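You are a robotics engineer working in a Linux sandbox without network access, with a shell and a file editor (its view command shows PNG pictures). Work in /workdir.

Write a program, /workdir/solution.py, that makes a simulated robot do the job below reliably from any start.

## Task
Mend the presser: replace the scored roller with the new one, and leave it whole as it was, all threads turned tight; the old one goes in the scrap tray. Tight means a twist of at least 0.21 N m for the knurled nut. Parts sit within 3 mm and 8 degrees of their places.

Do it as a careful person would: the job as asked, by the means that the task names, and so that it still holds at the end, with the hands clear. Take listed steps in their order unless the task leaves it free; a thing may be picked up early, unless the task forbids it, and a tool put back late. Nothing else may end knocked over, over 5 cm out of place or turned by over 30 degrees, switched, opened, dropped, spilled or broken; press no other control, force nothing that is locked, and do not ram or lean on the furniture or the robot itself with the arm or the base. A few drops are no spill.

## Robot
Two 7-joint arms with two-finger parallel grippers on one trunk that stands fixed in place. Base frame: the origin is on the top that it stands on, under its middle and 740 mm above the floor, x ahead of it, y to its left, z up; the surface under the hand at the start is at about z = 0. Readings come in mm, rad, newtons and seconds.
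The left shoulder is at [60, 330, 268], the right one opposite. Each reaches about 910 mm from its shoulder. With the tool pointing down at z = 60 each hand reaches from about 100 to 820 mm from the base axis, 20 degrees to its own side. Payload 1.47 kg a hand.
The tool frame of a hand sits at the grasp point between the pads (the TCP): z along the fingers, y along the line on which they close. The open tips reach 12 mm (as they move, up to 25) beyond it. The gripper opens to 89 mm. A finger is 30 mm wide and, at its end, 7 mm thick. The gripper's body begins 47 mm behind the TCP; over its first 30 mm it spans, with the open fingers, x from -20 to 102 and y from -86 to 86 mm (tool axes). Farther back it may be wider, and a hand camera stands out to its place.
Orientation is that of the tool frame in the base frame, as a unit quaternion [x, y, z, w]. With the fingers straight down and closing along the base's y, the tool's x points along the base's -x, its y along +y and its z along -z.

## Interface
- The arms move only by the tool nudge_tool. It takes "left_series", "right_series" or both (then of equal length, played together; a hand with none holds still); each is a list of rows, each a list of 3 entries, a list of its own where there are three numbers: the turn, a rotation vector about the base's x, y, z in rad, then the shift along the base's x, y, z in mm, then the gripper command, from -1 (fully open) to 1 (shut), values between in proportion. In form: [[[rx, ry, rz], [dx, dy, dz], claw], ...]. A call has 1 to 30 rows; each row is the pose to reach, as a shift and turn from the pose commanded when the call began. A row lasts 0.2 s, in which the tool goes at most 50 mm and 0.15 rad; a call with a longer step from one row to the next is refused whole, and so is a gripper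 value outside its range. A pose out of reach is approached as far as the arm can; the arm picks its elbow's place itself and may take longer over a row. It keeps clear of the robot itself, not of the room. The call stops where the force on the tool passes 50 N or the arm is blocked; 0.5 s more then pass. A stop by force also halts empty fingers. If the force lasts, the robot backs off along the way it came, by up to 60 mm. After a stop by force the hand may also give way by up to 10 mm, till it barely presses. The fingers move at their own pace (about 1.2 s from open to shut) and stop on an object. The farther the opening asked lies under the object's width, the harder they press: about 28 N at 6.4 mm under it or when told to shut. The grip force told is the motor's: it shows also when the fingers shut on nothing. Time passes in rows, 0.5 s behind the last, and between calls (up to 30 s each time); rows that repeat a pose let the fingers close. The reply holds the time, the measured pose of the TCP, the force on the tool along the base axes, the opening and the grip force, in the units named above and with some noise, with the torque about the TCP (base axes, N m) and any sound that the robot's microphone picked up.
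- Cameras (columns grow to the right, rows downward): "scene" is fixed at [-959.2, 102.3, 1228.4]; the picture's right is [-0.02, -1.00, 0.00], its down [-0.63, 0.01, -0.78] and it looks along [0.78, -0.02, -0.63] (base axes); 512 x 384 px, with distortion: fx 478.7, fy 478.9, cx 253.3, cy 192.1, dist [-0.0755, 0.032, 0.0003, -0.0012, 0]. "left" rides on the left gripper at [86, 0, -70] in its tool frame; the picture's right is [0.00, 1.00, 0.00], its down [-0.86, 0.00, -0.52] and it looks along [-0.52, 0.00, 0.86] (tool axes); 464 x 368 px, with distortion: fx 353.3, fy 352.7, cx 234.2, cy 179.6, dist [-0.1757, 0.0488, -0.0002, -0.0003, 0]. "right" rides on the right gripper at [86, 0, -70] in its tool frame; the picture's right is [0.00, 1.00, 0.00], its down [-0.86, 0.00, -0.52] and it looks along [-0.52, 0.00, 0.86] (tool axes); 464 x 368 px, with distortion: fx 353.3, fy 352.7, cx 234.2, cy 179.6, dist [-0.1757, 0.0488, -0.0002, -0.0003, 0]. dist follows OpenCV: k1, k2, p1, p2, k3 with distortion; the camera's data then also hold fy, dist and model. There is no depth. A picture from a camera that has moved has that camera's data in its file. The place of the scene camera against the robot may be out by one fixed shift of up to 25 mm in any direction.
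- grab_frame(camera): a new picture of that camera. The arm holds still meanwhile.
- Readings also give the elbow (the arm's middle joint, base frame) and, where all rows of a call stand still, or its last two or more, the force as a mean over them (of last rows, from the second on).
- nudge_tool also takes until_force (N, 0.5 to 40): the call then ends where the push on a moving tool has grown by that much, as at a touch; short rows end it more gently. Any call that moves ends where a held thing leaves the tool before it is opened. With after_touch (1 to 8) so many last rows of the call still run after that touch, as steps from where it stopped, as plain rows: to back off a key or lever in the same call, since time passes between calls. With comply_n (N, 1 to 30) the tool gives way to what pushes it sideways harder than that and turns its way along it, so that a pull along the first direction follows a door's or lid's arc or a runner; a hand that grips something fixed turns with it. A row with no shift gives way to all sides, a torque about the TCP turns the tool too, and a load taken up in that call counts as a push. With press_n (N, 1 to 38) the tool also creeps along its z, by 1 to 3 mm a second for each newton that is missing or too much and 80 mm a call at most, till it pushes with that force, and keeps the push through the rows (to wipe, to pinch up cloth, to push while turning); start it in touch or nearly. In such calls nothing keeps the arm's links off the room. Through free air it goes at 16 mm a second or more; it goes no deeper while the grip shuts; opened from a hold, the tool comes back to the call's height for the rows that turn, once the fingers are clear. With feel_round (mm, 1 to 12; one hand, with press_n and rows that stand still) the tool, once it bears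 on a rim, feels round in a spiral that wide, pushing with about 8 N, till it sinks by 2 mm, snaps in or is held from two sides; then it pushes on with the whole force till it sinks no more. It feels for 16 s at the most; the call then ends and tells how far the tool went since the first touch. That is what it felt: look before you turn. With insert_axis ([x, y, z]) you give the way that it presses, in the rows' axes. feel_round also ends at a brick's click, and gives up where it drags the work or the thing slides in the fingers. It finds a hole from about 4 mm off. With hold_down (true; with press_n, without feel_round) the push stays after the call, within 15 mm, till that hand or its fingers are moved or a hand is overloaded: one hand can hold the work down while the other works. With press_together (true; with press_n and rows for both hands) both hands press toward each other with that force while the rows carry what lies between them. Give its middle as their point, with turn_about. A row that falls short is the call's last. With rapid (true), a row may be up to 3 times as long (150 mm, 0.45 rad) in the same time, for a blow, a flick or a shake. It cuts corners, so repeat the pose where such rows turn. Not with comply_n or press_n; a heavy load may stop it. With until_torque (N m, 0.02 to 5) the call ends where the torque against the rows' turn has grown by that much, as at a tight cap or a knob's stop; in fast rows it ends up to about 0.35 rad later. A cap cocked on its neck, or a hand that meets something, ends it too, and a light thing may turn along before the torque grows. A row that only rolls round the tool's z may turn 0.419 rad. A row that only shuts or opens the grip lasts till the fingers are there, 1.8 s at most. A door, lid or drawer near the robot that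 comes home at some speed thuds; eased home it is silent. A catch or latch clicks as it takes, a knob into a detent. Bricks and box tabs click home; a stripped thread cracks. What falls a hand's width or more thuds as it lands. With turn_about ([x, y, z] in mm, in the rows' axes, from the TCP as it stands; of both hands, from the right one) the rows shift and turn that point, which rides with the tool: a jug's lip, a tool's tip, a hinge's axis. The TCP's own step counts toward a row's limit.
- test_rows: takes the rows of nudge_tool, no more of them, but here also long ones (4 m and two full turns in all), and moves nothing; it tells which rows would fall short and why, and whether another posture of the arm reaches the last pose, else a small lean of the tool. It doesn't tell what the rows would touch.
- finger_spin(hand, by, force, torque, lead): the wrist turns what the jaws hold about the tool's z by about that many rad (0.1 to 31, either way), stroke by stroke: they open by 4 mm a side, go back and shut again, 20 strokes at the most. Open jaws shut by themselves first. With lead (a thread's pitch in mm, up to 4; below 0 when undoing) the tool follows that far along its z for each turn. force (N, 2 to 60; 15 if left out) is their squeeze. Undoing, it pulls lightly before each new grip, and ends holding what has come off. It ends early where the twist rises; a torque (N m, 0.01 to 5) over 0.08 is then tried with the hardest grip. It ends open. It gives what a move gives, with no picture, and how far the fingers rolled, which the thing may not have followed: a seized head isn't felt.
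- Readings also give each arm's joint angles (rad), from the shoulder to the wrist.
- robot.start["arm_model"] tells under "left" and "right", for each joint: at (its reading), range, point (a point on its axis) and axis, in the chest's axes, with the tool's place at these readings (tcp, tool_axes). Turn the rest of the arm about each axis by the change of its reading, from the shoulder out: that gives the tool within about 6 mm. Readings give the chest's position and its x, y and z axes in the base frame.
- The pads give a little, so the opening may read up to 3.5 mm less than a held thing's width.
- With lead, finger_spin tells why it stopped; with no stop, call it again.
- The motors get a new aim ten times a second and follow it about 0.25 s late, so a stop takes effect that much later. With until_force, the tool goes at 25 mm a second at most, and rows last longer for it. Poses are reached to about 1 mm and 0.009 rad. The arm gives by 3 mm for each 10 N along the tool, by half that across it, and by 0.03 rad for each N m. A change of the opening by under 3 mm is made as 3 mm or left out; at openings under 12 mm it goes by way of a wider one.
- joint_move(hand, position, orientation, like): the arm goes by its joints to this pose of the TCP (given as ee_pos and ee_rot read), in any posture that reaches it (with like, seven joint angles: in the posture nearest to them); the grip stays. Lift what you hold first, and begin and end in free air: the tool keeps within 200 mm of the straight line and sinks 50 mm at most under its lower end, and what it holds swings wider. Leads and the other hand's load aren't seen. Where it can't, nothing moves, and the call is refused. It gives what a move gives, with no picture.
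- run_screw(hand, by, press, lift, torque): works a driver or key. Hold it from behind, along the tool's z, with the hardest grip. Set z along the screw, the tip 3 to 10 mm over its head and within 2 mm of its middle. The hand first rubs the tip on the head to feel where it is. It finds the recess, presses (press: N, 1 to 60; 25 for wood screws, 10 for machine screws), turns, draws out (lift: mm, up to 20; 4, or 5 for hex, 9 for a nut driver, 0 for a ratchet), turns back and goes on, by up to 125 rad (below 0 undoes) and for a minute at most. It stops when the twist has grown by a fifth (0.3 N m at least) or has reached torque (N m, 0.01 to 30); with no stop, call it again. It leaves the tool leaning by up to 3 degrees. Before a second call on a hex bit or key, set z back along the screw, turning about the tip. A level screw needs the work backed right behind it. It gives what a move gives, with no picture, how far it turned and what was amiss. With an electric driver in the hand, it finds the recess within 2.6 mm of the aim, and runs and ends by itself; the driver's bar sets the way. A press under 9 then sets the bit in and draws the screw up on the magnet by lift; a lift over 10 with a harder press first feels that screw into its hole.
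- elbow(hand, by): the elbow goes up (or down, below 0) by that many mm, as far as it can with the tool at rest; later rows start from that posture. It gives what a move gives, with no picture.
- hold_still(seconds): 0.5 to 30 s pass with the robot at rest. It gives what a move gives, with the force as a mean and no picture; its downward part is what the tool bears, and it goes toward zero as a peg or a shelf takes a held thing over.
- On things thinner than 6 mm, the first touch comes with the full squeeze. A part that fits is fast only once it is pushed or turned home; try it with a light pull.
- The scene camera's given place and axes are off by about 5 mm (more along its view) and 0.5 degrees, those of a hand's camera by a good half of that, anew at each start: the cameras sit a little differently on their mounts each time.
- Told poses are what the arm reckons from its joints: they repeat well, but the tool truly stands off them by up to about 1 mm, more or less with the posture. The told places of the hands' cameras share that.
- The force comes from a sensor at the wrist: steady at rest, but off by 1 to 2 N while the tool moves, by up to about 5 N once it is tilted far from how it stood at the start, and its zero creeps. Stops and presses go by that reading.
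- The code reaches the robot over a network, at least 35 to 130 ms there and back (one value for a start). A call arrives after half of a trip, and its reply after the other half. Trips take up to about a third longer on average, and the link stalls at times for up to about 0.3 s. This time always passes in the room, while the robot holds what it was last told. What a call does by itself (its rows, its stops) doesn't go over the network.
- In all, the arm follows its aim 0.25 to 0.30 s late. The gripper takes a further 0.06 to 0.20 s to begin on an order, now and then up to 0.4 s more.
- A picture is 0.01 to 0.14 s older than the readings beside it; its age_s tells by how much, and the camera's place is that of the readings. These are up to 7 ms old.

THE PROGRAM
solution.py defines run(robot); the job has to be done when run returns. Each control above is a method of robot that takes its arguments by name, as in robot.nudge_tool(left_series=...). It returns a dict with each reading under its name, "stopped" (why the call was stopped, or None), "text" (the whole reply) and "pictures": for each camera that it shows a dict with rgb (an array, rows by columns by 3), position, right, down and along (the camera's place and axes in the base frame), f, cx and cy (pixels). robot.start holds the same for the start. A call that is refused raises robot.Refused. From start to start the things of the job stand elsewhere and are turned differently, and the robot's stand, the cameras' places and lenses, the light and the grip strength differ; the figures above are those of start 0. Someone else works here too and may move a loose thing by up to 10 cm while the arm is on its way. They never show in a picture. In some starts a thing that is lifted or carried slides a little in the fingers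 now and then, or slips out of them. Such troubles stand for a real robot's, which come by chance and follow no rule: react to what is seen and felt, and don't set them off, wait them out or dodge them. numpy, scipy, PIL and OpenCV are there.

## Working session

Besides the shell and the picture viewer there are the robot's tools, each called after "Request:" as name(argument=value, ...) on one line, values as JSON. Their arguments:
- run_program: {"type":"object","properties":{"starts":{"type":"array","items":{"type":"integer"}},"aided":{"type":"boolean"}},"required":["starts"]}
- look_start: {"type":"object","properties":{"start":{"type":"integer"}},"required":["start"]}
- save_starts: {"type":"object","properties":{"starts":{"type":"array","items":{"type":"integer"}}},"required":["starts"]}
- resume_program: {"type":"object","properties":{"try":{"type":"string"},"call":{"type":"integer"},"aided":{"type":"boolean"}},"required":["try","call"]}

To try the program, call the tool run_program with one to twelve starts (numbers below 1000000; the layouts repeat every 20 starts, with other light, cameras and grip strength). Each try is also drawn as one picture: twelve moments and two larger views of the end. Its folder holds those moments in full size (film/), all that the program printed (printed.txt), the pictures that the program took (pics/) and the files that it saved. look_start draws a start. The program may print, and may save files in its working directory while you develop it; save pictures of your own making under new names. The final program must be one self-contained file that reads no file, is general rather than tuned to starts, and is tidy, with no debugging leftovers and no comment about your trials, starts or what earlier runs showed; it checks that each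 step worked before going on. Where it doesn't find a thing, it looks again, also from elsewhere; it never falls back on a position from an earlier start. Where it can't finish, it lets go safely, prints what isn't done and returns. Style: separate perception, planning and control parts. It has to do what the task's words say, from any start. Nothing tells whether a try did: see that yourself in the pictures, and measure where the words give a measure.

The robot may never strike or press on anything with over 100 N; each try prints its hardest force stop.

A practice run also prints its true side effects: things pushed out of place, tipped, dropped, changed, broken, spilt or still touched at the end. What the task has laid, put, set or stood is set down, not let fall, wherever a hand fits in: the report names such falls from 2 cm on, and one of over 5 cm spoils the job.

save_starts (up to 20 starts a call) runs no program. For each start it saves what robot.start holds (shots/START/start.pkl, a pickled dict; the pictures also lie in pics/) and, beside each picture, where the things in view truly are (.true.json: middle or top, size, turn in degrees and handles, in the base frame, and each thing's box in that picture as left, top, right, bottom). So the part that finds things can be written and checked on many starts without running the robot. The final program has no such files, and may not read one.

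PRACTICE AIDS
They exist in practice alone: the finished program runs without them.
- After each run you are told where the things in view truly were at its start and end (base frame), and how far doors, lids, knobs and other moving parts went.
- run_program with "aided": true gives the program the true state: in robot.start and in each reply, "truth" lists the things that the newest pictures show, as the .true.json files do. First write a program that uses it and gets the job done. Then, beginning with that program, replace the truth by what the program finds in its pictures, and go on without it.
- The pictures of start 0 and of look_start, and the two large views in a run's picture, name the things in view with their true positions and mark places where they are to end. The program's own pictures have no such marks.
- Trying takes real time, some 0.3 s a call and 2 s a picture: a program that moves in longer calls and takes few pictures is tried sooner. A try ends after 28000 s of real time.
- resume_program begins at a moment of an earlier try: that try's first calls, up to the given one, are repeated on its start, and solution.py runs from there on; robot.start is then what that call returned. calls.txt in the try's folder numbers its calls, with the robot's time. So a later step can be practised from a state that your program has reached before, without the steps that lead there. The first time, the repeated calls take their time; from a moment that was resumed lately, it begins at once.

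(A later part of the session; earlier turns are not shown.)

```bash
cd /workdir && cat src/e_job.py
```

```text
# ======================================================================================
# Control: the job
# ======================================================================================

STATIONS = [("left", (340, 400)), ("left", (250, 150)), ("right", (330, 20)), ("right", (190, -110)), ("right", (320, -290))]
MORE_STATIONS = [("right", (480, 0)), ("left", (480, 250)), ("left", (200, 560))]
NOOKS = [(20, 170), (-10, -150)]    # beside the trunk, where no station looks
TWISTS = np.linspace(-2.1, 2.1, 13)
ATTEMPTS = 6


class Job:
    """The steps of the job. Each one may be begun again after a mishap."""

    def __init__(self, robot):
        self.robot = robot
        self.hands = {side: Arm(robot, side) for side in ("left", "right")}
        self.arms = list(self.hands.values())
        self.workers = []               # the arms that can work at the axle, the best one first
        self.scene = Scene()
        self.failures = []              # tries that did not give a good hold on a part, as (pose, stance)
        self.nut_level = NUT.seat       # of the nut's underside, as far as it has been turned

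    def steps(self):
        return [("finding the presser, the tray and the new roller", self.get_ready),
                ("taking off the nut", self.remove_nut),
                ("taking off the washer", self.remove_washer),
                ("putting the scored roller in the scrap tray", self.scrap_old_roller),
                ("fitting the new roller", self.fit_roller),
                ("refitting the washer", self.fit_washer),
                ("refitting and tightening the nut", self.fit_nut)]

    def report(self, trouble):
        note("TROUBLE", trouble)
        print(f"Trouble: {trouble}.")
        if isinstance(trouble, Lost):
            self.scene.last_seen[trouble.part] = trouble.place

    def attempt(self, step):
        """Does a step, clearing up and beginning it again when it goes wrong; tells whether it got done."""
        for _ in range(ATTEMPTS):
            try:
                step()
                return True
            except (Trouble, self.robot.Refused) as trouble:
                self.report(trouble)
                self.for_each_arm(self.empty_hand)
        return False

    def for_each_arm(self, action):
        for arm in self.arms:
            try:
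                action(arm)
            except (Trouble, self.robot.Refused) as trouble:
                self.report(trouble)

    def empty_hand(self, arm):
        """Leaves a held part on the axle if it is caught there, else lays it down; ends high and open."""
        arm.reply = self.robot.hold_still(seconds=2)
        if arm.held and arm.grips:
            threaded = distance(arm.aim, self.scene.axle) < 15 and arm.aim[2] < arm.over_stud
            if not threaded or not arm.slide(at(arm.aim, arm.over_stud), 4, until_force=12):
                try:
                    self.park(arm)
                except Trouble:
                    if arm.held:
                        arm.lower(arm.hang - 3)
        if arm.claw == 1:
            arm.open(max(NUT.opening, arm.read("grip_width") + 20))
        arm.get_clear()

    # ---- looking ---------------------------------------------------------------------

    def use(self, arm):
        for other in self.arms:
            if other is not arm:
                other.rest()
        return arm

    def worker(self):
        """The working arm that is already out, else the best one."""
        return self.use(min(self.workers, key=lambda arm: arm.resting))

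    def overview(self, arm, place, spot):
        """A picture of a spot from high above place, or None if the arm does not get there."""
        away = np.subtract(place, spot)
        twist = wrap(np.arctan2(away[1], away[0]) - arm.azimuth(place)) if away.any() else 0.0
        tilt = np.arctan(np.linalg.norm(away) / (SURVEY_HEIGHT + 100))
        if abs(twist) > np.pi / 2:
            twist, tilt = wrap(twist + np.pi), -tilt
        pose = at(place, SURVEY_HEIGHT), twist, CAMERA_DOWN_LEAN - tilt
        self.use(arm).get_clear(HIGH)
        if not arm.can_play(arm.arc(*pose)):
            return None
        arm.soar(*pose)
        return arm.look()

    def overviews(self, stations):
        return filter(None, (self.overview(self.hands[side], spot, spot) for side, spot in stations))

    def look_down_at(self, spot):
        """A picture of a spot from as near above it as a hand gets, or None."""
        for place in np.linspace(spot, MIDDLE, 4):
            for arm in sorted(self.arms, key=lambda arm: stretch_cost(arm, place) + 10 * arm.resting):
                if place[0] > 100 and stretch_cost(arm, place) < 20 and (view := self.overview(arm, place, spot)):
                    return view
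        return None

    def get_ready(self):
        scene = self.scene
        for arm in self.arms:
            arm.rise(REST_HEIGHT)
            arm.unwind(arm.rest_point)
        views = []
        for stations in (STATIONS, MORE_STATIONS):
            views += self.overviews(stations)
            presser, scene.tray = find_presser(views), find_tray(views)
            if presser and scene.tray:
                break
        else:
            raise Trouble("the presser or the tray was not found")
        scene.axle, scene.beam_angle = presser
        if pose := next(filter(None, (find_standing(view, NEW_ROLLER, view.position, 400, scene.surfaces()) for view in views)), None):
            scene.loose[NEW_ROLLER] = pose
        else:
            self.search(NEW_ROLLER)
        scene.map_ground(views)
        for arm in self.arms:
            self.use(arm).rest()
            arm.twists = longest_run(TWISTS, [arm.reaches(at(scene.axle, NUT.seat + NUT.grip), t) for t in TWISTS])
            note("twists", arm.side, arm.twists)
        self.workers = sorted((arm for arm in self.arms if arm.stroke > 1.3),
                              key=lambda arm: (arm.stroke < 3, stretch_cost(arm, scene.axle)))
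        if not self.workers:
            raise Trouble("no hand gets to the nut")
        for arm in reversed(self.workers):
            self.sight_axle(self.use(arm))

    def sight_axle(self, arm):
        """Looks at the stud from all round, which gives its place and the camera's mounting."""
        views, pixels, spot = [], [], self.scene.axle
        (low, high), middle = arm.twists, arm.mid_twist
        for z, twist in ((300, middle), (215, middle), (215, high), (185, high), (185, middle), (185, low), (215, low)):
            arm.swing(at(spot, z), twist)
            view = arm.look()
            stud = find_stud(view, spot, 18)
            if stud is not None:
                views.append(view)
                pixels.append(view.project(at(stud, STUD_TOP)))
                spot = stud if len(views) == 1 else spot
        arm.rise(TRAVEL_HEIGHT)
        if len(views) < 4:
            raise Trouble("the nut was not seen on the presser")
        arm.axle, arm.mount = calibrate(views, pixels, spot)
        note('cal', arm.side, len(views), arm.axle, arm.mount[:3], np.degrees(arm.mount[3:]))
        self.scene.axle = arm.axle

    def search(self, part):
        """Finds a loose part, where it was last seen or all over; one that lies far aside must show in a second picture too."""
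        scene, best, best_score = self.scene, None, 0.48 if part is NUT else 0.58
        last = [scene.last_seen[part]] if part in scene.last_seen else []
        for view in filter(None, chain(map(self.look_down_at, last), self.overviews(STATIONS),
                                       map(self.look_down_at, NOOKS), self.overviews(MORE_STATIONS))):
            pose, score = find_loose(view, part, view.position, 400, scene.surfaces())
            note("search", part.name, score, pose and (pose.spot, pose.level, pose.yaw))
            if score > 0.42 and pose.lying and distance(pose.spot, view.position) > 130:
                view = self.look_down_at(pose.spot) or view
                pose, score = find_loose(view, part, pose.spot, 80, scene.surfaces())
                note("closer", part.name, score, pose and (pose.spot, pose.level, pose.yaw))
            if score > best_score:
                best, best_score = (pose, view), score
            if score > 0.66:
                break
        if not best:
            raise Trouble(f"the {part.name} was not found")
        scene.loose[part], view = best
        scene.map_ground([view])

    def topmost(self, *expected):
        """The uppermost part on the axle; looks from other sides when it is none of those expected."""
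        arm = self.worker()
        for twist in (arm.mid_twist, arm.mid_twist + 0.4 * arm.stroke, arm.mid_twist - 0.4 * arm.stroke):
            self.travel(arm, arm.axle, twist)
            part = topmost_part(arm.look(), arm.axle, self.scene.beam_angle)
            note("topmost", part and part.name)
            if part in expected:
                self.scene.axle_bare = part is None
                return part
        raise Trouble(f"the axle shows {'the ' + part.name if part else 'no part'} uppermost")

    def sight_tray(self):
        """Looks down at the tray, following it if it has been moved; gives the picture and a stance over the tray."""
        for _ in range(4):
            centre = self.scene.tray[0]
            stance = self.stance(Pose(OLD_ROLLER, centre, TRAY_FLOOR + 10), self.workers)
            arm, heading = stance.arm, stance.arm.azimuth(centre) + stance.twist
            arm.get_clear(HIGH)
            arm.swing(at(centre + (25 - 380 * stance.lean) * unit(heading), HIGH), stance.twist, stance.lean)
            view = arm.look()
            tray = find_tray([view], centre, 250)
            if tray and distance(tray[0], centre) < 20:
                self.scene.tray = tray
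                return view, stance
            self.scene.tray = tray or find_tray(list(self.overviews(STATIONS))) or self.scene.tray
        raise Trouble("the tray was not found")

    # ---- taking and laying down ------------------------------------------------------

    def travel(self, arm, spot, twist, lean=0.0):
        """Goes over a spot, with a part as low as the way allows, and gently wherever the hand may meet something."""
        scene = self.scene
        if not arm.held and (scene.room(spot) < 90 or scene.crowding(arm, scene.way(arm, spot, twist, lean)) > 30):
            note("  crowded", arm.side, spot, twist, lean)
            with suppress(self.robot.Refused):
                arm.get_clear(HIGH)
                arm.unwind(at(spot, SURVEY_HEIGHT), twist, lean)
        way, higher = (scene.way(arm, spot, twist, lean, floor) for floor in (0, TRAVEL_HEIGHT))
        if arm.held and (scene.crowding(arm, way) > scene.crowding(arm, higher) + 50 or not arm.can_play(way)):
            way = higher
        note("way", arm.held.name, arm.aim, spot, [int(p[2]) for p, _ in way]) if arm.held else None
        doubts = scene.doubtful(arm, way)
        note("  gently", doubts.sum(), len(doubts)) if doubts.any() else None
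        for gently, stretch in groupby(zip(doubts, way), lambda pair: pair[0]):
            arm.glide([pose for _, pose in stretch], gently)
        arm.raise_elbow()

    def stance(self, pose, arms, preferred=()):
        """The stance best suited to take a part in that pose among those that can be reached and have not failed."""
        @cache
        def crowding(stance):
            arm, point = stance.arm, stance.point(pose)
            way = self.scene.way(arm, point, stance.twist, stance.lean)
            return self.scene.crowding(arm, way + arm.line(point, start=way[-1]))

        failed = [stance for other, stance in self.failures if other.matches(pose, 15)]
        costs = {(stance, leeway): cost - 2 * leeway - 40 * (stance.arm in preferred)
                 + 70 * sum(stance.likeness(other, pose.spot) for other in failed)
                 for stance, cost in rank_stances(self.scene, arms, pose).items() for leeway in (16, 3)}
        for stance, leeway in best_first(costs, lambda stance, leeway: 0.4 * crowding(stance)):
            self.use(stance.arm).get_clear()
            if stance.arm.reaches(stance.point(pose), stance.twist, stance.lean, leeway):
                note("stance", pose.part.name, stance.arm.side, stance.twist, stance.lean, stance.hold.cost, costs[stance, leeway] + 32, crowding(stance), pose.spot, leeway)
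                return stance
        raise Trouble(f"no hand gets to where the {pose.part.name} is needed")

    def pick_up(self, part, takers):
        """Takes a loose part, following it if it has been moved; gives the arm that holds it."""
        loose = self.scene.loose
        for _ in range(6):
            if part not in loose:
                self.search(part)
            pose = loose[part]
            stance = self.stance(pose, self.arms, takers)
            arm = stance.arm
            tried_here = any(other.matches(pose, 15) for other, _ in self.failures)
            self.failures.append((pose, stance))
            arm.open(part.opening - stance.hold.narrower)
            self.travel(arm, stance.point(pose), stance.twist, stance.lean)
            arm.lower(min(TRAVEL_HEIGHT, pose.top + 220 + 330 * min(stance.lean, 0)) - 1)
            if self.close_in(stance, part, tried_here) and arm.grasp(loose[part]):
                del loose[part]
                if arm.holds_well:
                    self.failures.pop()
                arm.rise(arm.aim[2] + WAY_MARGIN, 8)
                return arm
            if pose.lying and loose.get(part) is pose:
                del loose[part]
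            arm.open(part.opening - stance.hold.narrower)
            arm.get_clear()
        raise Trouble(f"the {part.name} could not be picked up")

    def fetch(self, part, takers):
        """Gives one of those arms holding the part upright from straight above, by way of a better spot if need be."""
        for _ in range(7):
            arm = self.pick_up(part, takers)
            if arm in takers and arm.holds_well:
                return arm
            self.park(arm, takers[0])
        raise Trouble(f"the {part.name} could not be taken from straight above")

    def close_in(self, stance, part, sure):
        """Comes down round a part in stages, looking before each; tells whether it got there.

        A part whose place is sure may be hidden from the camera once the hand is low.
        """
        scene, arm = self.scene, stance.arm
        top = scene.loose[part].top
        for stage, (z, leeway) in enumerate(((top + 60, 20), (top + 18, 8), (0, 4))):
            expected = scene.loose.pop(part)
            scene.last_seen[part] = expected.spot
            arm.raise_elbow()
            pose = find_again(arm.look(), expected, scene.surfaces())
            note("see", part.name, pose and (pose.spot - expected.spot, pose.level, pose.yaw, pose.upturned))
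            if not pose and sure and stage > 0:
                pose = expected
            if pose or stage > 0:
                scene.loose[part] = pose or expected
            if not pose or not pose.matches(expected, leeway + 5 * sure):
                return False
            point = stance.point(pose)
            arm.slide(at(point, arm.aim[2]))
            if arm.lower(max(z, point[2]), step=5):
                note("  touched", arm.tcp, point)
                return False
        return True

    def set_down(self, arm, level):
        """Lowers the held part till it stands on that level and lets go; tells whether it did."""
        part, rest, spot = arm.held, level + arm.hang, arm.aim[:2]
        arm.slide(at(spot, min(arm.aim[2], rest + 90)))
        touched = (arm.aim[2] > rest + 20 and arm.lower(rest + 12, 6, 5)) or arm.lower(rest - 6, 4, 2)
        note("down", part.name, touched, arm.tcp[2] - rest)
        if not touched or arm.tcp[2] > rest + (28 if part.height > 50 else 12):
            arm.rise(arm.aim[2] + WAY_MARGIN)
            return False
        arm.open(arm.release_opening)
        self.scene.last_seen[part] = spot
        if not arm.load_fallen:
            self.scene.loose[part] = Pose(part, spot, level)
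        arm.rise(level + part.height + 40, 15)
        arm.get_clear()
        return True

    def park(self, arm, taker=None):
        """Lays the held part on a bare spot of the table, tipping it toward upright if it was taken in a way that allows it."""
        def hazard(spot, twist, lean):
            way = self.scene.way(arm, spot, twist, lean)
            heights = np.array([point[2] for point, _ in way])
            crowding = self.scene.crowding(arm, way + arm.line(at(spot, arm.hang_at(lean)), start=way[-1]))
            if arm.load_fallen and lean != arm.load_lean:
                crowding += self.scene.crowding(arm, self.scene.way(arm, spot, wrap(twist + arm.load_yaw), TAKING_LEAN))
            return 0.01 * (heights - heights.min()).sum() + (3 if lean > FAR_LEAN else 0.8 if lean == arm.load_lean else 0.4) * crowding

        part, costs = arm.held, {}
        tried = [pose for pose, _ in self.failures if pose.part is part]
        if arm.load_fallen and distance(arm.aim, arm.base) < 200:
            with suppress(Blocked):
                self.travel(arm, arm.base + 280 * unit(0.6 * arm.azimuth(MIDDLE)), arm.twist, arm.lean)
        for lean in {arm.lean, arm.load_lean} - {None}:
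            costs |= rank_parking(self.scene, arm, taker or self.workers[0], lean)
        for spot, twist, lean in best_first(costs, hazard):
            fresh = all(distance(spot, pose.spot) > 50 or pose.fallen and lean == arm.load_lean for pose in tried)
            if fresh and arm.reaches(at(spot, arm.hang_at(lean)), twist, lean, 12):
                note("park", part.name, spot, twist, lean, costs[spot, twist, lean], hazard(spot, twist, lean))
                tried.append(Pose(part, spot))
                try:
                    self.travel(arm, spot, twist, lean)
                    if self.set_down(arm, 0):
                        return
                except Blocked:
                    if not arm.held:
                        raise
                    arm.get_clear()
        raise Trouble(f"no place was found for the {part.name}")

    def retrieve(self, part):
        """Finds a part that got away, and takes it to the table if it fell into the tray or onto the beam."""
        if part not in self.scene.loose:
            self.search(part)
        if self.scene.loose[part].level > 0:
            self.park(self.pick_up(part, self.workers))

    def lift_off(self, arm, part):
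        """Takes the topmost loose part off the axle."""
        arm.open(part.opening)
        self.travel(arm, arm.axle, arm.mid_twist)
        arm.slide(at(arm.axle, 190))
        if arm.lower(part.seat + part.grip) and arm.tcp[2] > part.seat + part.grip + 4:
            raise Trouble(f"the hand met something above the {part.name}")
        if not arm.grasp(Pose(part, arm.axle, part.seat)):
            raise Trouble(f"the {part.name} is not between the jaws")
        if arm.slide(at(arm.aim, arm.over_stud), 4, until_force=20):
            raise Trouble(f"the {part.name} stuck on the axle")

    # ---- taking the presser apart ----------------------------------------------------

    def approach_nut(self, twist):
        arm = self.use(self.workers[0])
        arm.open(NUT.opening)
        self.travel(arm, arm.axle, twist)
        arm.slide(at(arm.axle, 195))
        if arm.lower(self.nut_level + NUT.grip):
            raise Trouble("the hand met something above the nut")

    def regrip_nut(self, arm, twist):
        """Opens, turns back to that twist and takes the nut on the stud anew."""
        pose = Pose(NUT, arm.axle, self.nut_level)
        arm.open(NUT.opening - 6)
        arm.swing(pose.grip_point(), twist)
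        arm.raise_elbow(0.5)
        if not arm.grasp(pose):
            raise Trouble("the nut is not between the jaws")
        arm.offset = np.zeros(3)

    def nut_holds(self, arm):
        """Pulls lightly at the nut; tells whether the thread kept it."""
        before = arm.aim
        holds = arm.slide(before + [0, 0, 9], 1.5, until_force=6)
        if holds:
            arm.slide(before)
        return holds

    def unscrew_nut(self, arm):
        self.approach_nut(arm.twists[0])
        for _ in range(int(2.5 * THREAD_LENGTH / arm.climb)):
            self.regrip_nut(arm, arm.twists[0])
            arm.roll(arm.stroke, arm.climb + 0.5, 0.2)
            self.nut_level = min(self.nut_level + arm.climb, THREAD_MOUTH)
            if self.nut_level > THREAD_MOUTH - 3 and not self.nut_holds(arm):
                note("undone", self.nut_level)
                arm.rise(arm.over_stud, 6)
                return
        raise Trouble("the nut did not come off")

    def remove_nut(self):
        if self.topmost(NUT, WASHER) is NUT:
            self.unscrew_nut(self.workers[0])
            self.park(self.workers[0])
            self.topmost(WASHER)
        self.retrieve(NUT)

    def remove_washer(self):
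        if self.topmost(WASHER, OLD_ROLLER) is WASHER:
            arm = self.use(self.workers[0])
            self.lift_off(arm, WASHER)
            self.park(arm)
            self.topmost(OLD_ROLLER)
        self.retrieve(WASHER)

    def scrap_old_roller(self):
        on_axle = self.topmost(OLD_ROLLER, None) is OLD_ROLLER
        view, stance = self.sight_tray()
        arm = stance.arm
        if on_axle:
            self.lift_off(arm, OLD_ROLLER)
        elif tray_holds_roller(view, self.scene.tray):
            return
        else:
            self.fetch(OLD_ROLLER, [arm])
        self.travel(arm, self.scene.tray[0], stance.twist, stance.lean)
        if not self.set_down(arm, TRAY_FLOOR) or not tray_holds_roller(self.sight_tray()[0], self.scene.tray):
            raise Trouble("the scored roller is not in the tray")

    # ---- putting it together ---------------------------------------------------------

    def bring_to_axle(self, part):
        arm = self.fetch(part, self.workers)
        self.travel(arm, arm.axle, np.clip(arm.twist, arm.twists[0] + 0.35, arm.twists[1] - 0.35))
        return arm

    def measure_hold(self, arm):
        """Reads from a picture where the held washer's or nut's bore lies against the TCP."""
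        part, view = arm.held, arm.look()
        z = arm.underside + part.height
        spot, score = find_face(view, part, z, arm.tcp, 15)
        spot, share = fit_face(view, part, z, spot)
        note("hold", score, share, (at(spot, z) - arm.tcp) @ arm.tool, arm.hang)
        if part is NUT and (score < 0.5 or other_way_round(view, Pose(NUT, spot, arm.underside))):
            raise Trouble("the nut does not sit upright in the jaws")
        if score > 0.5 and share > 0.4:
            arm.offset = (at(spot, z) - arm.tcp) @ arm.tool * [1, 1, 0]

    def bore_offset(self, arm):
        return (arm.tcp + arm.tool @ arm.offset)[:2] - arm.axle

    def hover(self, arm, shift, underside):
        """Holds the part's bore that far beside the axle and lowers its underside to that height."""
        arm.slide(at(arm.axle + shift - (arm.axes @ arm.offset)[:2], arm.aim[2]))
        return arm.lower(underside + arm.hang, 4, 5)

    def leave_on_axle(self, arm):
        arm.open(arm.release_opening)
        arm.rise(200, 15)
        arm.rise(TRAVEL_HEIGHT)

    def roller_is_home(self, arm):
        """Feels whether a roller that fell onto the axle has slid down; one that hangs on the stud is laid on the table."""
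        for turn in (0, 1, -1):
            arm.open(FULL_OPENING)
            arm.swing(at(arm.axle, TRAVEL_HEIGHT), np.clip(arm.mid_twist + turn, *arm.twists))
            home = not arm.lower(STUD_TOP - PALM + 8)
            if not home and arm.tcp[2] < STUD_TOP + 15 and arm.grasp(Pose(NEW_ROLLER, arm.axle, AXLE_TOP - 5, arm.heading)):
                arm.rise(arm.over_stud, 6)
                self.park(arm)
                return False
            arm.open(FULL_OPENING)
            arm.rise(TRAVEL_HEIGHT, 15)
            if home:
                return self.topmost(None, NEW_ROLLER) is NEW_ROLLER
        raise Trouble("the new roller hangs askew on the stud")

    def fit_roller(self):
        fell_at_axle = distance(self.scene.last_seen.get(NEW_ROLLER, MAST.centre), self.scene.axle) < 40
        if (self.topmost(None, NEW_ROLLER) or fell_at_axle) and self.roller_is_home(self.worker()):
            return
        arm = self.bring_to_axle(NEW_ROLLER)
        search = HoleSearch(1.5, 1.5)
        for _ in range(12):
            if arm.has_slid:
                raise Trouble("the new roller slid in the fingers")
            if not self.hover(arm, search.best(), STUD_TOP + 5) and not arm.lower(STUD_TOP - 12 + arm.hang, 4, 3):
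                arm.lower(AXLE_TOP - 20 + arm.hang, 10, 2)
            note("roller", arm.underside, self.bore_offset(arm), arm.tcp)
            if arm.underside < AXLE_TOP - 12:
                break
            search.missed(self.bore_offset(arm))
            arm.rise(max(arm.aim[2], STUD_TOP + arm.hang) + 8)
        else:
            raise Trouble("the new roller did not go onto the axle")
        for force in (4, 9):
            if arm.tcp[2] + PALM > STUD_TOP + 2:
                arm.lower(NEW_ROLLER.seat + arm.hang - 2, force, 3)
                note("pushed", arm.underside)
        arm.slide(arm.aim + [0, 0, 1.5])
        self.leave_on_axle(arm)
        self.topmost(NEW_ROLLER)

    def fit_washer(self):
        if self.topmost(NEW_ROLLER, WASHER) is WASHER:
            return
        arm = self.bring_to_axle(WASHER)
        self.hover(arm, 0, STUD_TOP + 12)
        search = HoleSearch(0.6, 0.4)
        for _ in range(20):
            self.measure_hold(arm)
            self.hover(arm, search.best(), STUD_TOP + 3)
            arm.lower(WASHER.seat + arm.hang - 3, 3, 1.5)
            note("washer", arm.underside, self.bore_offset(arm))
            if arm.underside < STUD_TOP - 10:
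                break
            search.missed(self.bore_offset(arm))
            arm.rise(arm.aim[2] + 5)
        else:
            raise Trouble("the washer did not go onto the stud")
        self.leave_on_axle(arm)
        self.topmost(WASHER)

    def start_nut(self, arm):
        """Sets the held nut on the stud and turns it till the thread has caught."""
        self.travel(arm, arm.axle, arm.twists[1])
        for _ in range(6):
            arm.swing(at(arm.axle, arm.aim[2]), arm.twists[1])
            self.hover(arm, 0, STUD_TOP + 12)
            self.measure_hold(arm)
            self.hover(arm, 0, STUD_TOP + 3)
            arm.lower(THREAD_MOUTH + arm.hang - 3, 3, 1)
            note("nut", arm.underside, self.bore_offset(arm))
            if arm.underside > THREAD_MOUTH + 2.5:
                arm.play([(arm.aim, arm.axes)] * 3, press_n=8, feel_round=4)
                note("felt", arm.underside, self.bore_offset(arm), arm.reply["stopped"])
            arm.roll(-arm.stroke, 0, 0.15, press_n=4)
            note("turned", arm.underside, self.bore_offset(arm), arm.read("wrist_force"), arm.read("ft_torque"))
            if self.nut_holds(arm):
                self.nut_level = THREAD_MOUTH - arm.climb
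                return
            arm.rise(STUD_TOP + 20 + arm.hang)
        raise Trouble("the nut did not catch on its thread")

    def screw_nut_down(self, arm):
        """Turns the nut on, stroke by stroke, till it meets the washer."""
        for _ in range(int(2 * THREAD_LENGTH / arm.climb)):
            self.regrip_nut(arm, arm.twists[1])
            drop = min(arm.climb, self.nut_level - NUT.seat)
            self.nut_level -= drop
            if arm.roll(-arm.stroke, -drop, 0.14 if self.nut_level > NUT.seat + 0.5 else 0.08, until_torque=0.18):
                note("snug", self.nut_level, arm.twist, arm.read("ft_torque"))
                self.nut_level = NUT.seat
                return
        raise Trouble("the nut did not meet the washer")

    def tighten_nut(self, arm):
        """Turns on in small steps, reading the twist after each; gives the greatest twist."""
        arm.open(NUT.opening - 6)
        idle, greatest = arm.read("ft_torque")[2], 0.0
        self.regrip_nut(arm, arm.twists[1])
        for _ in range(int(min(arm.stroke, 1.6) / 0.03)):
            arm.roll(-0.03)
            greatest = max(greatest, arm.read("ft_torque")[2] - idle)
            if greatest > TORQUE_AIM:
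                break
        note("tight", greatest, idle, _)
        return greatest

    def fit_nut(self):
        if self.topmost(WASHER, NUT) is NUT:
            arm = self.workers[0]
            self.approach_nut(arm.twists[1])
            self.regrip_nut(arm, arm.twists[1])
            arm.roll(-arm.stroke, 0, 0.08, press_n=4, until_torque=0.18)
            self.nut_level = max(NUT.seat, self.nut_level - arm.climb)
        else:
            arm = self.fetch(NUT, self.workers)
            self.start_nut(arm)
        for _ in range(3):
            self.screw_nut_down(arm)
            twist = self.tighten_nut(arm)
            if twist > TORQUE_LEAST:
                break
        else:
            raise Trouble("the nut did not get tight")
        self.leave_on_axle(arm)
        if find_stud(arm.look(), arm.axle, 3) is None:
            self.topmost(NUT)
        print(f"The nut is tightened with {twist:.2f} N m.")


def run(robot):
    job = Job(robot)
    steps = job.steps()
    while steps:
        note("STEP", steps[0][0])
        if not job.attempt(steps[0][1]):
            print("Not done: " + "; ".join(name for name, _ in steps) + ".")
            break
        steps.pop(0)
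    job.for_each_arm(Arm.rest)
```

```bash
cd /workdir && cat src/a_head.py src/b_see.py
```

```text
"""Mend the presser: take off nut, washer and scored roller, fit the new roller and rebuild.

Lengths are in mm and angles in rad, in the base frame unless stated otherwise. A hand's
"heading" is the way its camera side faces; its "twist" is that heading measured from the
line that runs from the arm's foot to the hand.
"""
from contextlib import suppress
from dataclasses import dataclass, replace
from functools import cache
from heapq import heappop, heappush
from itertools import chain, groupby, product

import cv2
import numpy as np
from scipy.optimize import least_squares, minimize
from scipy.spatial.transform import Rotation


# ======================================================================================
# The things of the job
# ======================================================================================

@dataclass(frozen=True)
class Part:
    """A round part with a bore, as it stands upright."""
    name: str
    profile: tuple      # (height, radius) along its side, from the underside up
    bore: float         # radius of the hole
    seat: float         # height of its underside on the presser
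    grip: float         # height of the TCP over its underside when it is held
    opening: float      # of the jaws, to pass round it
    slant: float = 0.0  # of its axis from upright when it lies on its side; 0 if it cannot
    waist: float = 0.0  # how far from its underside the TCP takes it then

    @property
    def height(self):
        return self.profile[-1][0]

    @property
    def face(self):
        return self.profile[-1][1]

    @property
    def radius(self):
        return max(radius for _, radius in self.profile)

    def rim(self, upturned):
        """Radius of the widest flat face that shows from above."""
        return max(self.face, self.profile[0][1] * upturned)


BOSS = 9.7                          # radius of the collar on the nut's underside
ROLLER_PROFILE = ((0, 27), (5, 29), (20, 28.8), (45, 24), (70, 17.4))
NUT = Part("knurled nut", ((0, BOSS), (3.6, 15.3), (10, 16), (18, 15.3)), 5.75, 135, 28, 54, np.pi / 2, 20)
WASHER = Part("retaining washer", ((0, 21.2), (4, 22), (8, 21.2)), 5.9, 127, 25.5, 66)
NEW_ROLLER = Part("new roller", ROLLER_PROFILE, 9.2, 56, 38, 80, 1.76, 23)
OLD_ROLLER = Part("scored roller", ROLLER_PROFILE, 9.2, 56, 51, 80, 1.76, 23)

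AXLE_TOP = WASHER.seat
STUD_TOP, STUD_END = 151.0, 4.1     # height and radius of the flat end of the threaded stud
THREAD_PITCH, THREAD_LENGTH = 1.5, 9.0
THREAD_MOUTH = NUT.seat + THREAD_LENGTH   # height of the nut's underside where it meets the thread
TORQUE_AIM, TORQUE_LEAST = 0.36, 0.27   # N m; both leave a margin over what counts as tight
BEAM_TOP, BEAM_HALF_WIDTH, BEAM_BACK, BEAM_FRONT = 50.0, 25.0, -27.0, 197.0
CLAMPS, CLAMP_HALF, CLAMP_TOP = (75.0, 170.0), (13.0, 51.0), 66.0
TRAY_HALF, TRAY_RIM, TRAY_FLOOR = np.array([75.0, 65.0]), 40.0, 4.0

MIDDLE = (280.0, 60.0)              # of the ground that the arms work on
FULL_OPENING = 88.8
LYING_GRIP = 28.0                   # height of the TCP for a part that lies on its side
PALM, WRIST = 47.0, 247.0           # from the TCP back to the gripper's body and to the wrist
FOREARM = 342.0                     # from the wrist to the bend beside the elbow
TRAVEL_HEIGHT = 235.0               # of an empty hand's TCP, well over the presser
HIGH = 335.0                        # the same for ways over things of unknown height
SURVEY_HEIGHT = 420.0
REST_HEIGHT = 450.0
CAMERA_DOWN_LEAN = 0.54             # with this lean of the tool its camera looks straight down
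TAKING_LEAN, FAR_LEAN = -0.45, 0.85     # suited to take a fallen part, and then to tip it toward upright
LEAST_LEAN, MOST_LEAN = -0.6, 1.15


class Trouble(Exception):
    """A step did not go as planned."""


class Blocked(Trouble):
    """An arm did not get to the end of a move."""


class Lost(Trouble):
    """The held part is no longer between the jaws."""

    def __init__(self, part, place):
        super().__init__(f"the {part.name} slipped from the hand")
        self.part, self.place = part, place


def wrap(angle):
    return (angle + np.pi) % (2 * np.pi) - np.pi


def unit(angle):
    return np.stack([np.cos(angle), np.sin(angle)], -1)


def distance(a, b):
    return float(np.linalg.norm(np.subtract(a[:2], b[:2])))


def at(spot, z):
    return np.array([spot[0], spot[1], z], float)


def tool_axes(heading, lean=0.0):
    """Axes (as columns) of a tool that points down, leant about its closing line."""
    c, s = unit(heading)
    level = np.array([[c, s, 0], [s, -c, 0], [0, 0, -1.0]])
    return level @ Rotation.from_rotvec([0, lean, 0]).as_matrix()


@dataclass(frozen=True)
class Hold:
    """How the jaws go round a part, against the usual way, and how much that counts against it."""
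    cost: float = 0.0
    narrower: float = 0.0
    higher: float = 0.0
    aside: float = 0.0      # across a lying part, so that a finger finds room and rolls it over
    skew: float = 0.0       # of the heading from a lying part's axis; a quarter turn takes it by its ends


@dataclass
class Pose:
    """How a part rests on a level surface: upright, upturned, or on its side with its top end toward yaw."""
    part: Part
    spot: np.ndarray    # under its middle
    level: float = 0.0
    yaw: float | None = None
    upturned: bool = False

    @property
    def lying(self):
        return self.yaw is not None

    @property
    def fallen(self):
        return self.lying or self.upturned

    @property
    def top(self):
        return self.level + (2 * self.part.radius if self.lying else self.part.height)

    def axes(self):
        """The part's own axes as columns, the last one along its bore."""
        return Rotation.from_euler("ZY", [self.yaw, self.part.slant] if self.lying else [0, np.pi * self.upturned]).as_matrix()

    def end_for_end(self):
        return replace(self, yaw=wrap(self.yaw + np.pi)) if self.lying else replace(self, upturned=not self.upturned)

    def matches(self, other, leeway):
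        """Whether another pose has the same part on the same level, the same way round and within leeway."""
        return (self.part is other.part and self.level == other.level and distance(self.spot, other.spot) < leeway
                and self.axes()[:, 2] @ other.axes()[:, 2] > 0.7)

    def surface(self):
        """Points on rings round the part's side."""
        rays = unit(np.arange(20) * np.pi / 10)
        points = np.vstack([np.insert(radius * rays, 2, height - self.part.height / 2, axis=1)
                            for height, radius in self.part.profile]) @ self.axes().T
        return points + at(self.spot, self.level - points[:, 2].min())

    def righting_lean(self, heading, lean):
        """The lean that brings the part, taken with that heading and lean, a quarter turn nearer to upright, or None."""
        if self.upturned:
            lean += np.pi / 2 - 0.15
        elif self.lying and abs(np.cos(heading - self.yaw)) > 0.7:
            lean += np.sign(np.cos(heading - self.yaw)) * (self.part.slant - 0.48)
        else:
            return None
        return lean if LEAST_LEAN <= lean <= MOST_LEAN else None

    def holds(self):
        """The holds to choose from: a tall part may be taken by its upper end, a lying one askew or by both ends."""
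        holds = [Hold(), Hold(15, narrower=12)]
        if not self.lying:
            return holds + [Hold(70, 16, higher=24)] * (self.part.height > 60)
        holds.append(Hold(60, -8, skew=np.pi / 2))
        for side in (-1, 1):
            holds += [Hold(30, 12, aside=12 * side), Hold(25, -4, skew=0.25 * side), Hold(55, -8, skew=0.5 * side),
                      Hold(80, -8, aside=10 * side, skew=np.pi / 2), Hold(100, -8, skew=np.pi / 2 + 0.35 * side)]
        return holds

    def grip_point(self, hold=Hold(), lean=0.0):
        """Where the TCP goes to take the part; a leant hand needs more room for its fingertips."""
        part, base = self.part, self.level + hold.higher + 10 * abs(lean)
        if self.lying:
            along = part.waist - part.height / 2 if hold.skew < 1 else 0
            return at(self.spot + along * unit(self.yaw) + hold.aside * unit(self.yaw + np.pi / 2), base + LYING_GRIP)
        return at(self.spot, base + (max(part.grip - 2.5, part.height - 12) if self.upturned else part.grip))

    def squared(self, point, heading):
        """The pose that a lying part takes between jaws that shut at point with that heading."""
        if not self.lying:
            return self
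        return replace(self, spot=point[:2] + (self.spot - point[:2]) @ unit(heading) * unit(heading),
                       yaw=heading + np.pi / 2 * round(wrap(self.yaw - heading) / (np.pi / 2)))


# ======================================================================================
# Perception
# ======================================================================================

def usual_tint(tints):
    """The commonest warm, pale tint, which is the table's."""
    near = (np.abs(tints[:, 0]) < 0.25) & (np.abs(tints[:, 1] + 0.28) < 0.22)
    for _ in range(3):
        usual = np.median(tints[near], axis=0) if near.any() else np.zeros(2)
        near = np.linalg.norm(tints - usual, axis=-1) < 0.05
    return usual


class View:
    """One picture of a hand camera, with its geometry and its colours against the table's."""

    def __init__(self, picture, mount, table_tint=None):
        self.picture = picture
        self.remount(mount)
        self.lens = np.array([[picture["f"], 0, picture["cx"]], [0, picture["fy"], picture["cy"]], [0, 0, 1.0]])
        self.dist = np.array(picture["dist"], float)
        rgb = np.asarray(picture["rgb"], np.float32)
        self.sharp = np.sqrt(cv2.GaussianBlur(rgb, (0, 0), 0.7) + 6)
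        self.light = np.log(cv2.GaussianBlur(rgb.mean(-1), (0, 0), 0.7) + 6)
        red, green, blue = np.log(cv2.GaussianBlur(rgb, (0, 0), 1.3) + 6).transpose(2, 0, 1)
        tint = np.dstack([red - green, blue - (red + green) / 2])
        self.table_tint = usual_tint(tint[self.light > 4]) if table_tint is None else table_tint
        self.redness, self.blueness = cv2.split((tint - self.table_tint).astype(np.float32))
        table = (np.hypot(self.redness, self.blueness) < 0.05) & (self.light > 3.7)
        self.bare = cv2.medianBlur(table.astype(np.uint8), 5).astype(np.float32)
        self.shade = np.median(self.light[table] if table.any() else self.light) - self.light

    def remount(self, mount):
        told = np.array([self.picture[name] for name in ("right", "down", "along")], float)
        self.position = np.array(self.picture["position"], float) + mount[:3] @ told
        self.axes = Rotation.from_rotvec(mount[3:]).as_matrix() @ told

    def project(self, points):
        local = (points - self.position) @ self.axes.T
        flat = np.clip(local[..., :2] / np.maximum(local[..., 2:], 1), -1.3, 1.3)
        x, y, (k1, k2, p1, p2, k3) = flat[..., 0], flat[..., 1], self.dist
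        r = x * x + y * y
        gain = 1 + r * (k1 + r * (k2 + r * k3))
        bent = np.stack([x * gain + 2 * p1 * x * y + p2 * (r + 2 * x * x),
                         y * gain + 2 * p2 * x * y + p1 * (r + 2 * y * y)], -1)
        return bent * self.lens[[0, 1], [0, 1]] + self.lens[:2, 2]

    def hit(self, pixels, z):
        """Where the rays through the pixels meet the level z."""
        flat = cv2.undistortPoints(np.array(pixels, float).reshape(-1, 1, 2), self.lens, self.dist)
        rays = np.insert(flat.reshape(-1, 2), 2, 1, axis=1) @ self.axes
        return (self.position + rays * (z - self.position[2]) / rays[:, 2:])[:, :2]

    def sample(self, layer, points, outside=0.0):
        """A layer of the picture at a two-dimensional array of points in space."""
        pixels = self.project(points).astype(np.float32)
        return cv2.remap(layer, pixels[..., 0], pixels[..., 1], cv2.INTER_LINEAR, borderValue=[outside] * 3)

    def covers(self, points):
        return self.sample(np.ones_like(self.light), points) > 0.99

    def bare_behind(self, points):
        return self.sample(self.bare, points) > 0.5


def level_grid(centre, z, reach, step):
    """Points of a square at height z; columns run along x and rows along y."""
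    steps = np.arange(-int(reach / step), int(reach / step) + 1) * step
    x, y = np.meshgrid(centre[0] + steps, centre[1] + steps)
    return np.dstack([x, y, np.full_like(x, z)])


def correlate(image, kernel):
    return cv2.filter2D(image.astype(np.float32), -1, kernel.astype(np.float32), borderType=cv2.BORDER_CONSTANT)


def ring_mean(image, inner, outer, step):
    """For each point of a level grid, the mean of image over a ring round it."""
    radii = np.linalg.norm(level_grid((0, 0), 0, outer, step), axis=-1)
    ring = (radii >= inner) & (radii <= outer)
    return correlate(image, ring / ring.sum())


def box_mean(image, yaw, along, across, step):
    """For each point of a level grid, the mean of image over a turned rectangle beside it."""
    grid = level_grid((0, 0), 0, np.hypot(np.abs(along).max(), np.abs(across).max()), step)[..., :2]
    a, b = grid @ unit(yaw), grid @ unit(yaw + np.pi / 2)
    box = (a >= along[0]) & (a <= along[1]) & (b >= across[0]) & (b <= across[1])
    return correlate(image, box / box.sum())


def ramp(value, low, high):
    return np.clip((value - low) / (high - low), 0, 1)


def peak(score):
    return np.unravel_index(score.argmax(), score.shape)


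def agreed(views, layer_of, grid):
    """Mean of a layer over the views that cover each point; heights other than the grid's blur."""
    total = sum(view.sample(layer_of(view).astype(np.float32), grid) for view in views)
    return total / np.maximum(sum(view.covers(grid).astype(float) for view in views), 1)


def find_presser(views, centre=MIDDLE, step=5.0):
    """The axle's place and the beam's direction: a blue bar with a dark roller and a nut on its end."""
    def layer(z, layer_of):
        return agreed(views, layer_of, level_grid(centre, z, 450, step))

    blue = layer(BEAM_TOP, lambda view: view.blueness > 0.6)
    bare = layer(BEAM_TOP, lambda view: view.bare)
    nut = ring_mean(layer(NUT.seat + NUT.height, lambda view: (view.blueness < -0.15) | (view.light > 5.3)), 0, 14, step)
    roller = ring_mean(layer(85, lambda view: (1 - view.bare) * (view.blueness < 0.6)), 0, 22, step)
    best = (0.0, None, None)
    for yaw in np.radians(np.arange(0, 360, 5)):
        bar = box_mean(blue, yaw, (30, BEAM_FRONT), (-20, 20), step)
        flanks = sum(box_mean(bare, yaw, (-20, BEAM_FRONT), side, step) for side in ((-70, -35), (35, 70))) / 2
        score = bar * flanks * nut * roller
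        if score.max() > best[0]:
            best = (score.max(), level_grid(centre, 0, 450, step)[peak(score)][:2], yaw)
    return best[1:] if best[0] > 0.04 else None


def find_tray(views, centre=(280, 200), reach=500, step=3.0):
    """The tray's middle and turn: a red rectangle of its size with no table showing in it."""
    grid = level_grid(centre, 0.75 * TRAY_RIM, reach, step)
    red = agreed(views, lambda view: (view.redness > 0.3) & (view.blueness > -0.6), grid)
    bare = agreed(views, lambda view: view.bare, grid)
    best = (0.0, None, None)
    for yaw in np.radians(np.arange(0, 180, 5)):
        score = box_mean(red - bare, yaw, TRAY_HALF[0] * np.array([-1, 1]), TRAY_HALF[1] * np.array([-1, 1]), step)
        if score.max() > best[0]:
            best = (score.max(), grid[peak(score)][:2], yaw)
    return best[1:] if best[0] > 0.35 else None


def roundness(image, radius, step):
    """For each point of a level grid, how much of a circle of that radius round it is an edge, from 0.1 up."""
    gx, gy = (cv2.Sobel(image, cv2.CV_32F, 1 - k, k) / (8 * step) for k in (0, 1))
    weight = 1 / ((gx * gx + gy * gy).sum(-1) + 0.25 ** 2)
    grid = level_grid((0, 0), 0, radius + 2 * step, step)
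    band = np.maximum(0, 1 - np.abs(np.linalg.norm(grid, axis=-1) - radius) / (1.2 * step))
    double = 2 * np.arctan2(grid[..., 1], grid[..., 0])
    along = (correlate((gx * gx - gy * gy).sum(-1) * weight, band * np.cos(double))
             + correlate(2 * (gx * gy).sum(-1) * weight, band * np.sin(double)))
    return np.maximum(along / band.sum(), 0) + 0.1


def find_face(view, part, z, near, reach, allowed=None, upturned=False):
    """The likeliest allowed place of a part's top face at height z within reach of near, with its score."""
    step, rim = 1.0 if reach > 20 else 0.5, part.rim(upturned)
    grid = level_grid(near, z, reach + rim + 4, step)
    image = view.sample(view.sharp, grid)

    def face_mean(layer):
        return ring_mean(view.sample(layer, grid), part.bore + 2, rim - 2, step)

    rims = [roundness(image, radius, step) for radius in [rim] + [BOSS] * (part is NUT)]
    shape = roundness(image, part.bore, step) * np.max(rims, axis=0)
    blueness, light, shade = face_mean(view.blueness), face_mean(view.light), face_mean(view.shade)
    depth = light - ring_mean(view.sample(view.light, grid), 0, part.bore - 1.5, step)
    glare = ramp(light, 5.2, 5.4)
    if part is NUT:
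        colour = np.maximum(ramp(-blueness, 0.1, 0.3) * ramp(-face_mean(view.redness), -0.6, -0.4), glare)
    elif part is WASHER:
        colour = ramp(blueness, 0.05, 0.12) * ramp(-blueness, -0.6, -0.45) * ramp(light, 3.4, 3.8)
    elif part is NEW_ROLLER:
        colour = ramp(blueness, -0.03, 0.02) * ramp(-blueness, -0.4, -0.3) * ramp(depth, 0.15, 0.5) * ramp(-shade, -0.35, -0.15)
    else:
        colour = ramp(shade, 0.2, 0.4) * ramp(blueness, 0.0, 0.05)
    score = np.sqrt(shape) * colour * (np.linalg.norm(grid[..., :2] - near[:2], axis=-1) <= reach)
    score *= ring_mean(view.covers(grid), 0, part.bore + 3, step) > 0.99
    if allowed:
        score *= allowed(grid)
    return grid[peak(score)][:2], float(score.max())


def fit_rims(view, centre, z, rims, windows=(2.2, 1.4, 1.2)):
    """Fits concentric edges on the level z; gives their middle, their radii and the share that fitted.

    A rim is (radius, sign): the sign is 1 where it is darker inside, -1 where lighter, else 0.
    """
    rays = unit(np.arange(120) * 2 * np.pi / 120)
    terms = np.vstack([np.c_[rays, np.tile(which, (len(rays), 1))] for which in np.eye(len(rims))])
    circles = np.r_[centre[:2], [radius for radius, _ in rims]]
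    signs = terms[:, 2:] @ [sign for _, sign in rims]
    for window in windows:
        offsets = np.arange(-window, window + 0.01, 0.1)
        radii = (terms[:, 2:] @ circles[2:])[:, None] + offsets
        points = np.insert(circles[:2] + terms[:, None, :2] * radii[..., None], 2, z, axis=-1)
        change = np.gradient(cv2.blur(view.sample(view.sharp, points), (5, 3)), axis=1) * 10
        slope = np.linalg.norm(change, axis=-1) * (change.sum(-1) * signs[:, None] >= 0)
        crest = np.maximum(slope - 0.5 * slope.max(1, keepdims=True), 0) + 1e-9
        shifts = crest @ offsets / crest.sum(1)
        weights = (ramp(slope.max(1), 0.2, 1.0) * view.covers(points).all(1)
                   * (np.abs(offsets[slope.argmax(1)]) < window - 0.15))
        update = np.zeros_like(circles)
        for tolerance in (1.5, 0.8, 0.5, 0.4, 0.4):
            trust = weights / (1 + ((shifts - terms @ update) / tolerance) ** 2) ** 2
            update = np.linalg.solve(terms.T * trust @ terms + 0.2 * np.eye(len(circles)), terms.T * trust @ shifts)
        circles += update
    return circles[:2], circles[2:], float(trust.mean())


def fit_face(view, part, z, centre, upturned=False):
    """The exact middle of a top face at height z, and the share of its rims that fitted."""
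    centre, (bore, _), share = fit_rims(view, centre, z, [(part.bore, 1), (part.rim(upturned), 0)])
    middle, _, bore_share = fit_rims(view, centre, z, [(bore, 1)], (1.0, 1.0))
    return middle if bore_share > 0.7 and distance(middle, centre) < 0.8 and part.radius < 25 else centre, share


def likeness(view, part):
    """How much each pixel has the colour of a part's side: brass, dark grey, or a cream that glare turns white."""
    greyness = view.blueness - view.redness
    if part is NUT:
        layer = ramp(-view.blueness, 0.15, 0.45) * ramp(-view.redness, -0.6, -0.4)
    elif part is OLD_ROLLER:
        layer = ramp(greyness, 0.04, 0.11) * ramp(-view.blueness, -0.6, -0.45) * ramp(view.shade, 0.3, 0.6)
    else:
        layer = ramp(greyness, 0.04, 0.11) * ramp(-view.blueness, -0.3, -0.2) * ramp(-view.shade, -0.7, -0.4)
        layer *= 1 - 0.7 * ramp(greyness, 0.21, 0.26) * ramp(-view.light, -5.4, -5.2)
    return layer.astype(np.float32)


def outline_match(view, layer, pose):
    """How much a layer falls off across the outline of a part in that pose, and the share of it that is in view."""
    corners = cv2.convexHull(view.project(pose.surface()).astype(np.float32))[:, 0]
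    corners = np.vstack([corners, corners[:1]])
    run = np.r_[0, np.cumsum(np.linalg.norm(np.diff(corners, axis=0), axis=-1))]
    outline = np.stack([np.interp(np.arange(60) * run[-1] / 60, run, corners[:, k]) for k in (0, 1)], -1)
    pixels = outline.mean(0) + (outline - outline.mean(0)) * np.array([0.6, 0.8, 0.93, 1.07, 1.2])[:, None, None]
    values = cv2.remap(layer, *cv2.split(pixels.astype(np.float32)), cv2.INTER_LINEAR, borderMode=cv2.BORDER_REPLICATE).mean(1)
    return float(values @ [0.25, 0.35, 0.4, -0.55, -0.45]), ((outline > 0) & (outline < layer.shape[::-1])).all(-1).mean()


def fit_lying(view, layer, guess):
    """The lying pose near a guess whose outline best matches a layer, with its score."""
    def pose(unknown):
        return replace(guess, spot=guess.spot + unknown[:2] * guess.part.radius, yaw=wrap(2 * unknown[2]))

    starts = [np.array([0, 0, k * np.pi / 8]) for k in range(8)]
    fit = min((minimize(lambda unknown: -outline_match(view, layer, pose(unknown))[0], start, method="Nelder-Mead",
                        options=dict(initial_simplex=start + 0.2 * np.eye(4, 3), xatol=0.01, fatol=0.003))
               for start in starts), key=lambda fit: fit.fun)
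    return pose(fit.x), -fit.fun


def find_lying(view, part, level, near, reach, allowed):
    """The likeliest pose of a part that lies on its side within reach of near, with its score."""
    layer, step = likeness(view, part), part.radius / 10
    grid = level_grid(near, level + part.radius, reach + 3 * part.radius, step)
    seen, outer = view.sample(layer, grid), np.hypot(part.radius, part.height / 2) + 4
    blobs = ((ring_mean(seen, 0, 0.7 * min(part.radius, part.height / 2), step) - ring_mean(seen, outer, outer + 12, step))
             * ring_mean(view.sample(view.bare, grid) + (view.sample(view.redness, grid) > 0.5), outer, outer + 12, step)
             * allowed(grid) * (np.linalg.norm(grid[..., :2] - near[:2], axis=-1) <= reach))
    found = [(None, 0.0)]
    while blobs.max() > 0.1 and len(found) < 4:
        spot = grid[peak(blobs)][:2]
        pose, score = fit_lying(view, layer, Pose(part, spot, level))
        found.append((pose, min(score, 0.3 + blobs.max())))
        blobs *= np.linalg.norm(grid[..., :2] - spot, axis=-1) > outer
    return max(found, key=lambda pair: pair[1])


def find_standing(view, part, near, reach, surfaces):
    """The pose of a part that stands within reach of near on one of the surfaces, or None."""
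    for upturned in [False] + [True] * (part.rim(True) > part.face):
        (spot, score), level = max(((find_face(view, part, level + part.height, near, reach, allowed, upturned), level)
                                    for level, allowed in surfaces), key=lambda found: found[0][1])
        note("    face", part.name, spot, level, score, upturned)
        if score > 0.65 + 0.1 * upturned:
            return Pose(part, fit_face(view, part, level + part.height, spot, upturned)[0], level, upturned=upturned)
    return None


def find_loose(view, part, near, reach, surfaces):
    """The likeliest pose of a part within reach of near, seen from high above, with a score of 1 where there is no doubt."""
    pose = find_standing(view, part, near, reach, surfaces)
    if pose or not part.slant:
        return pose, float(pose is not None)
    return max((find_lying(view, part, level, near, reach, allowed) for level, allowed in surfaces), key=lambda found: found[1])


def other_way_round(view, pose):
    """Whether a close picture shows the nut's boss at the end where that pose has its plain face, or the reverse."""
    middle, axes = at(pose.spot, (pose.level + pose.top) / 2), pose.axes()
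    reach, facing = np.linalg.norm(view.position - middle), (view.position - middle) @ axes[:, 2]
    if reach > 210 or abs(facing) < 0.5 * reach:
        return False
    end = view.sample(view.sharp, middle + level_grid((0, 0), np.sign(facing) * NUT.height / 2, 26, 0.5) @ axes.T)
    boss, face = ((roundness(end, NUT.bore, 0.5) * roundness(end, radius, 0.5)).max() for radius in (BOSS, NUT.face))
    note("    boss", boss, face, reach, facing / reach) if pose.fallen or boss > 0.3 else None
    return max(boss, face) > 0.4 and (boss > 0.55 * face) == (facing > 0)


def find_again(view, pose, surfaces):
    """Where a part is now that was seen in that pose, or None; the place of a lying one is only confirmed."""
    if pose.lying:
        match, share = outline_match(view, likeness(view, pose.part), pose)
        note("    confirm", match, share)
        found = pose if match >= 0.35 * share else None
    else:
        found = find_standing(view, pose.part, pose.spot, 130, surfaces)
        if found and pose.part is NUT:
            found.upturned = pose.upturned
    return found.end_for_end() if found and found.part is NUT and other_way_round(view, found) else found


def find_stud(view, near, reach):
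    """The middle of the stud's end as it shows inside the seated nut, or None."""
    centre, score = find_face(view, NUT, NUT.seat + NUT.height, near, reach)
    if score < 0.6:
        return None
    centre = fit_rims(view, centre, NUT.seat + NUT.height, [(NUT.bore, 1), (NUT.face, 0)])[0]
    middle, _, share = fit_rims(view, centre, STUD_TOP, [(STUD_END, -1)], (1.2, 0.9, 0.9))
    return middle if share > 0.4 else centre


def topmost_part(view, axle, beam_angle):
    """The uppermost part on the axle, or None where the axle is bare."""
    for part, lift in ((NUT, 0), (NUT, THREAD_LENGTH / 2), (NUT, THREAD_LENGTH), (WASHER, 0)):
        if find_face(view, part, part.seat + part.height + lift, axle, 3)[1] > 0.5:
            return part
    beam = level_grid(axle, BEAM_TOP, 60, 2.0)
    along, across = ((beam[..., :2] - axle) @ unit(beam_angle + turn) for turn in (0, np.pi / 2))
    passing = beam + (view.position - beam) * 20 / (view.position[2] - BEAM_TOP)
    behind_roller = ((along > BEAM_BACK + 2) & (np.abs(across) < BEAM_HALF_WIDTH - 2) & (np.hypot(along, across) > 23)
                     & (np.linalg.norm(passing[..., :2] - axle, axis=-1) < NEW_ROLLER.radius - 3))
    note("   top", behind_roller.sum(), (view.sample(view.blueness, beam)[behind_roller] > 0.6).mean(), np.median(view.sample(view.shade, beam)[behind_roller]))
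    if (view.sample(view.blueness, beam)[behind_roller] > 0.6).mean() > 0.25:
        return None
    return OLD_ROLLER if np.median(view.sample(view.shade, beam)[behind_roller]) > 0.6 else NEW_ROLLER


def tray_holds_roller(view, tray):
    """Whether something dark and of a roller's size shows inside the tray."""
    centre, yaw = tray
    grid = level_grid(centre, 0.75 * TRAY_RIM, 100, 2.0)
    inside = (np.abs((grid[..., :2] - centre) @ unit(np.array([yaw, yaw + np.pi / 2])).T) < TRAY_HALF - 5).all(-1)
    dark = (view.sample(view.redness, grid) < 0.12) & (view.sample(view.shade, grid) > 0.6)
    note("   dark", (dark & inside).sum() * 4)
    return (dark & inside).sum() * 2.0 ** 2 > 1600


def calibrate(views, pixels, axle):
    """The axle's place and the camera's true mounting, from views of the nut from all round."""
    def errors(unknown):
        misses = []
        for view, pixel in zip(views, pixels):
            view.remount(unknown[2:])
            misses.append(view.project(at(unknown, STUD_TOP)) - pixel)
        return np.r_[np.hstack(misses) / 0.4, unknown[2:] / np.repeat([3.0, 0.005], 3)]

    fit = least_squares(errors, np.r_[axle, np.zeros(6)], loss="soft_l1", x_scale=np.repeat([1, 1, 0.003], [2, 3, 3]))
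    return fit.x[:2], fit.x[2:]
```

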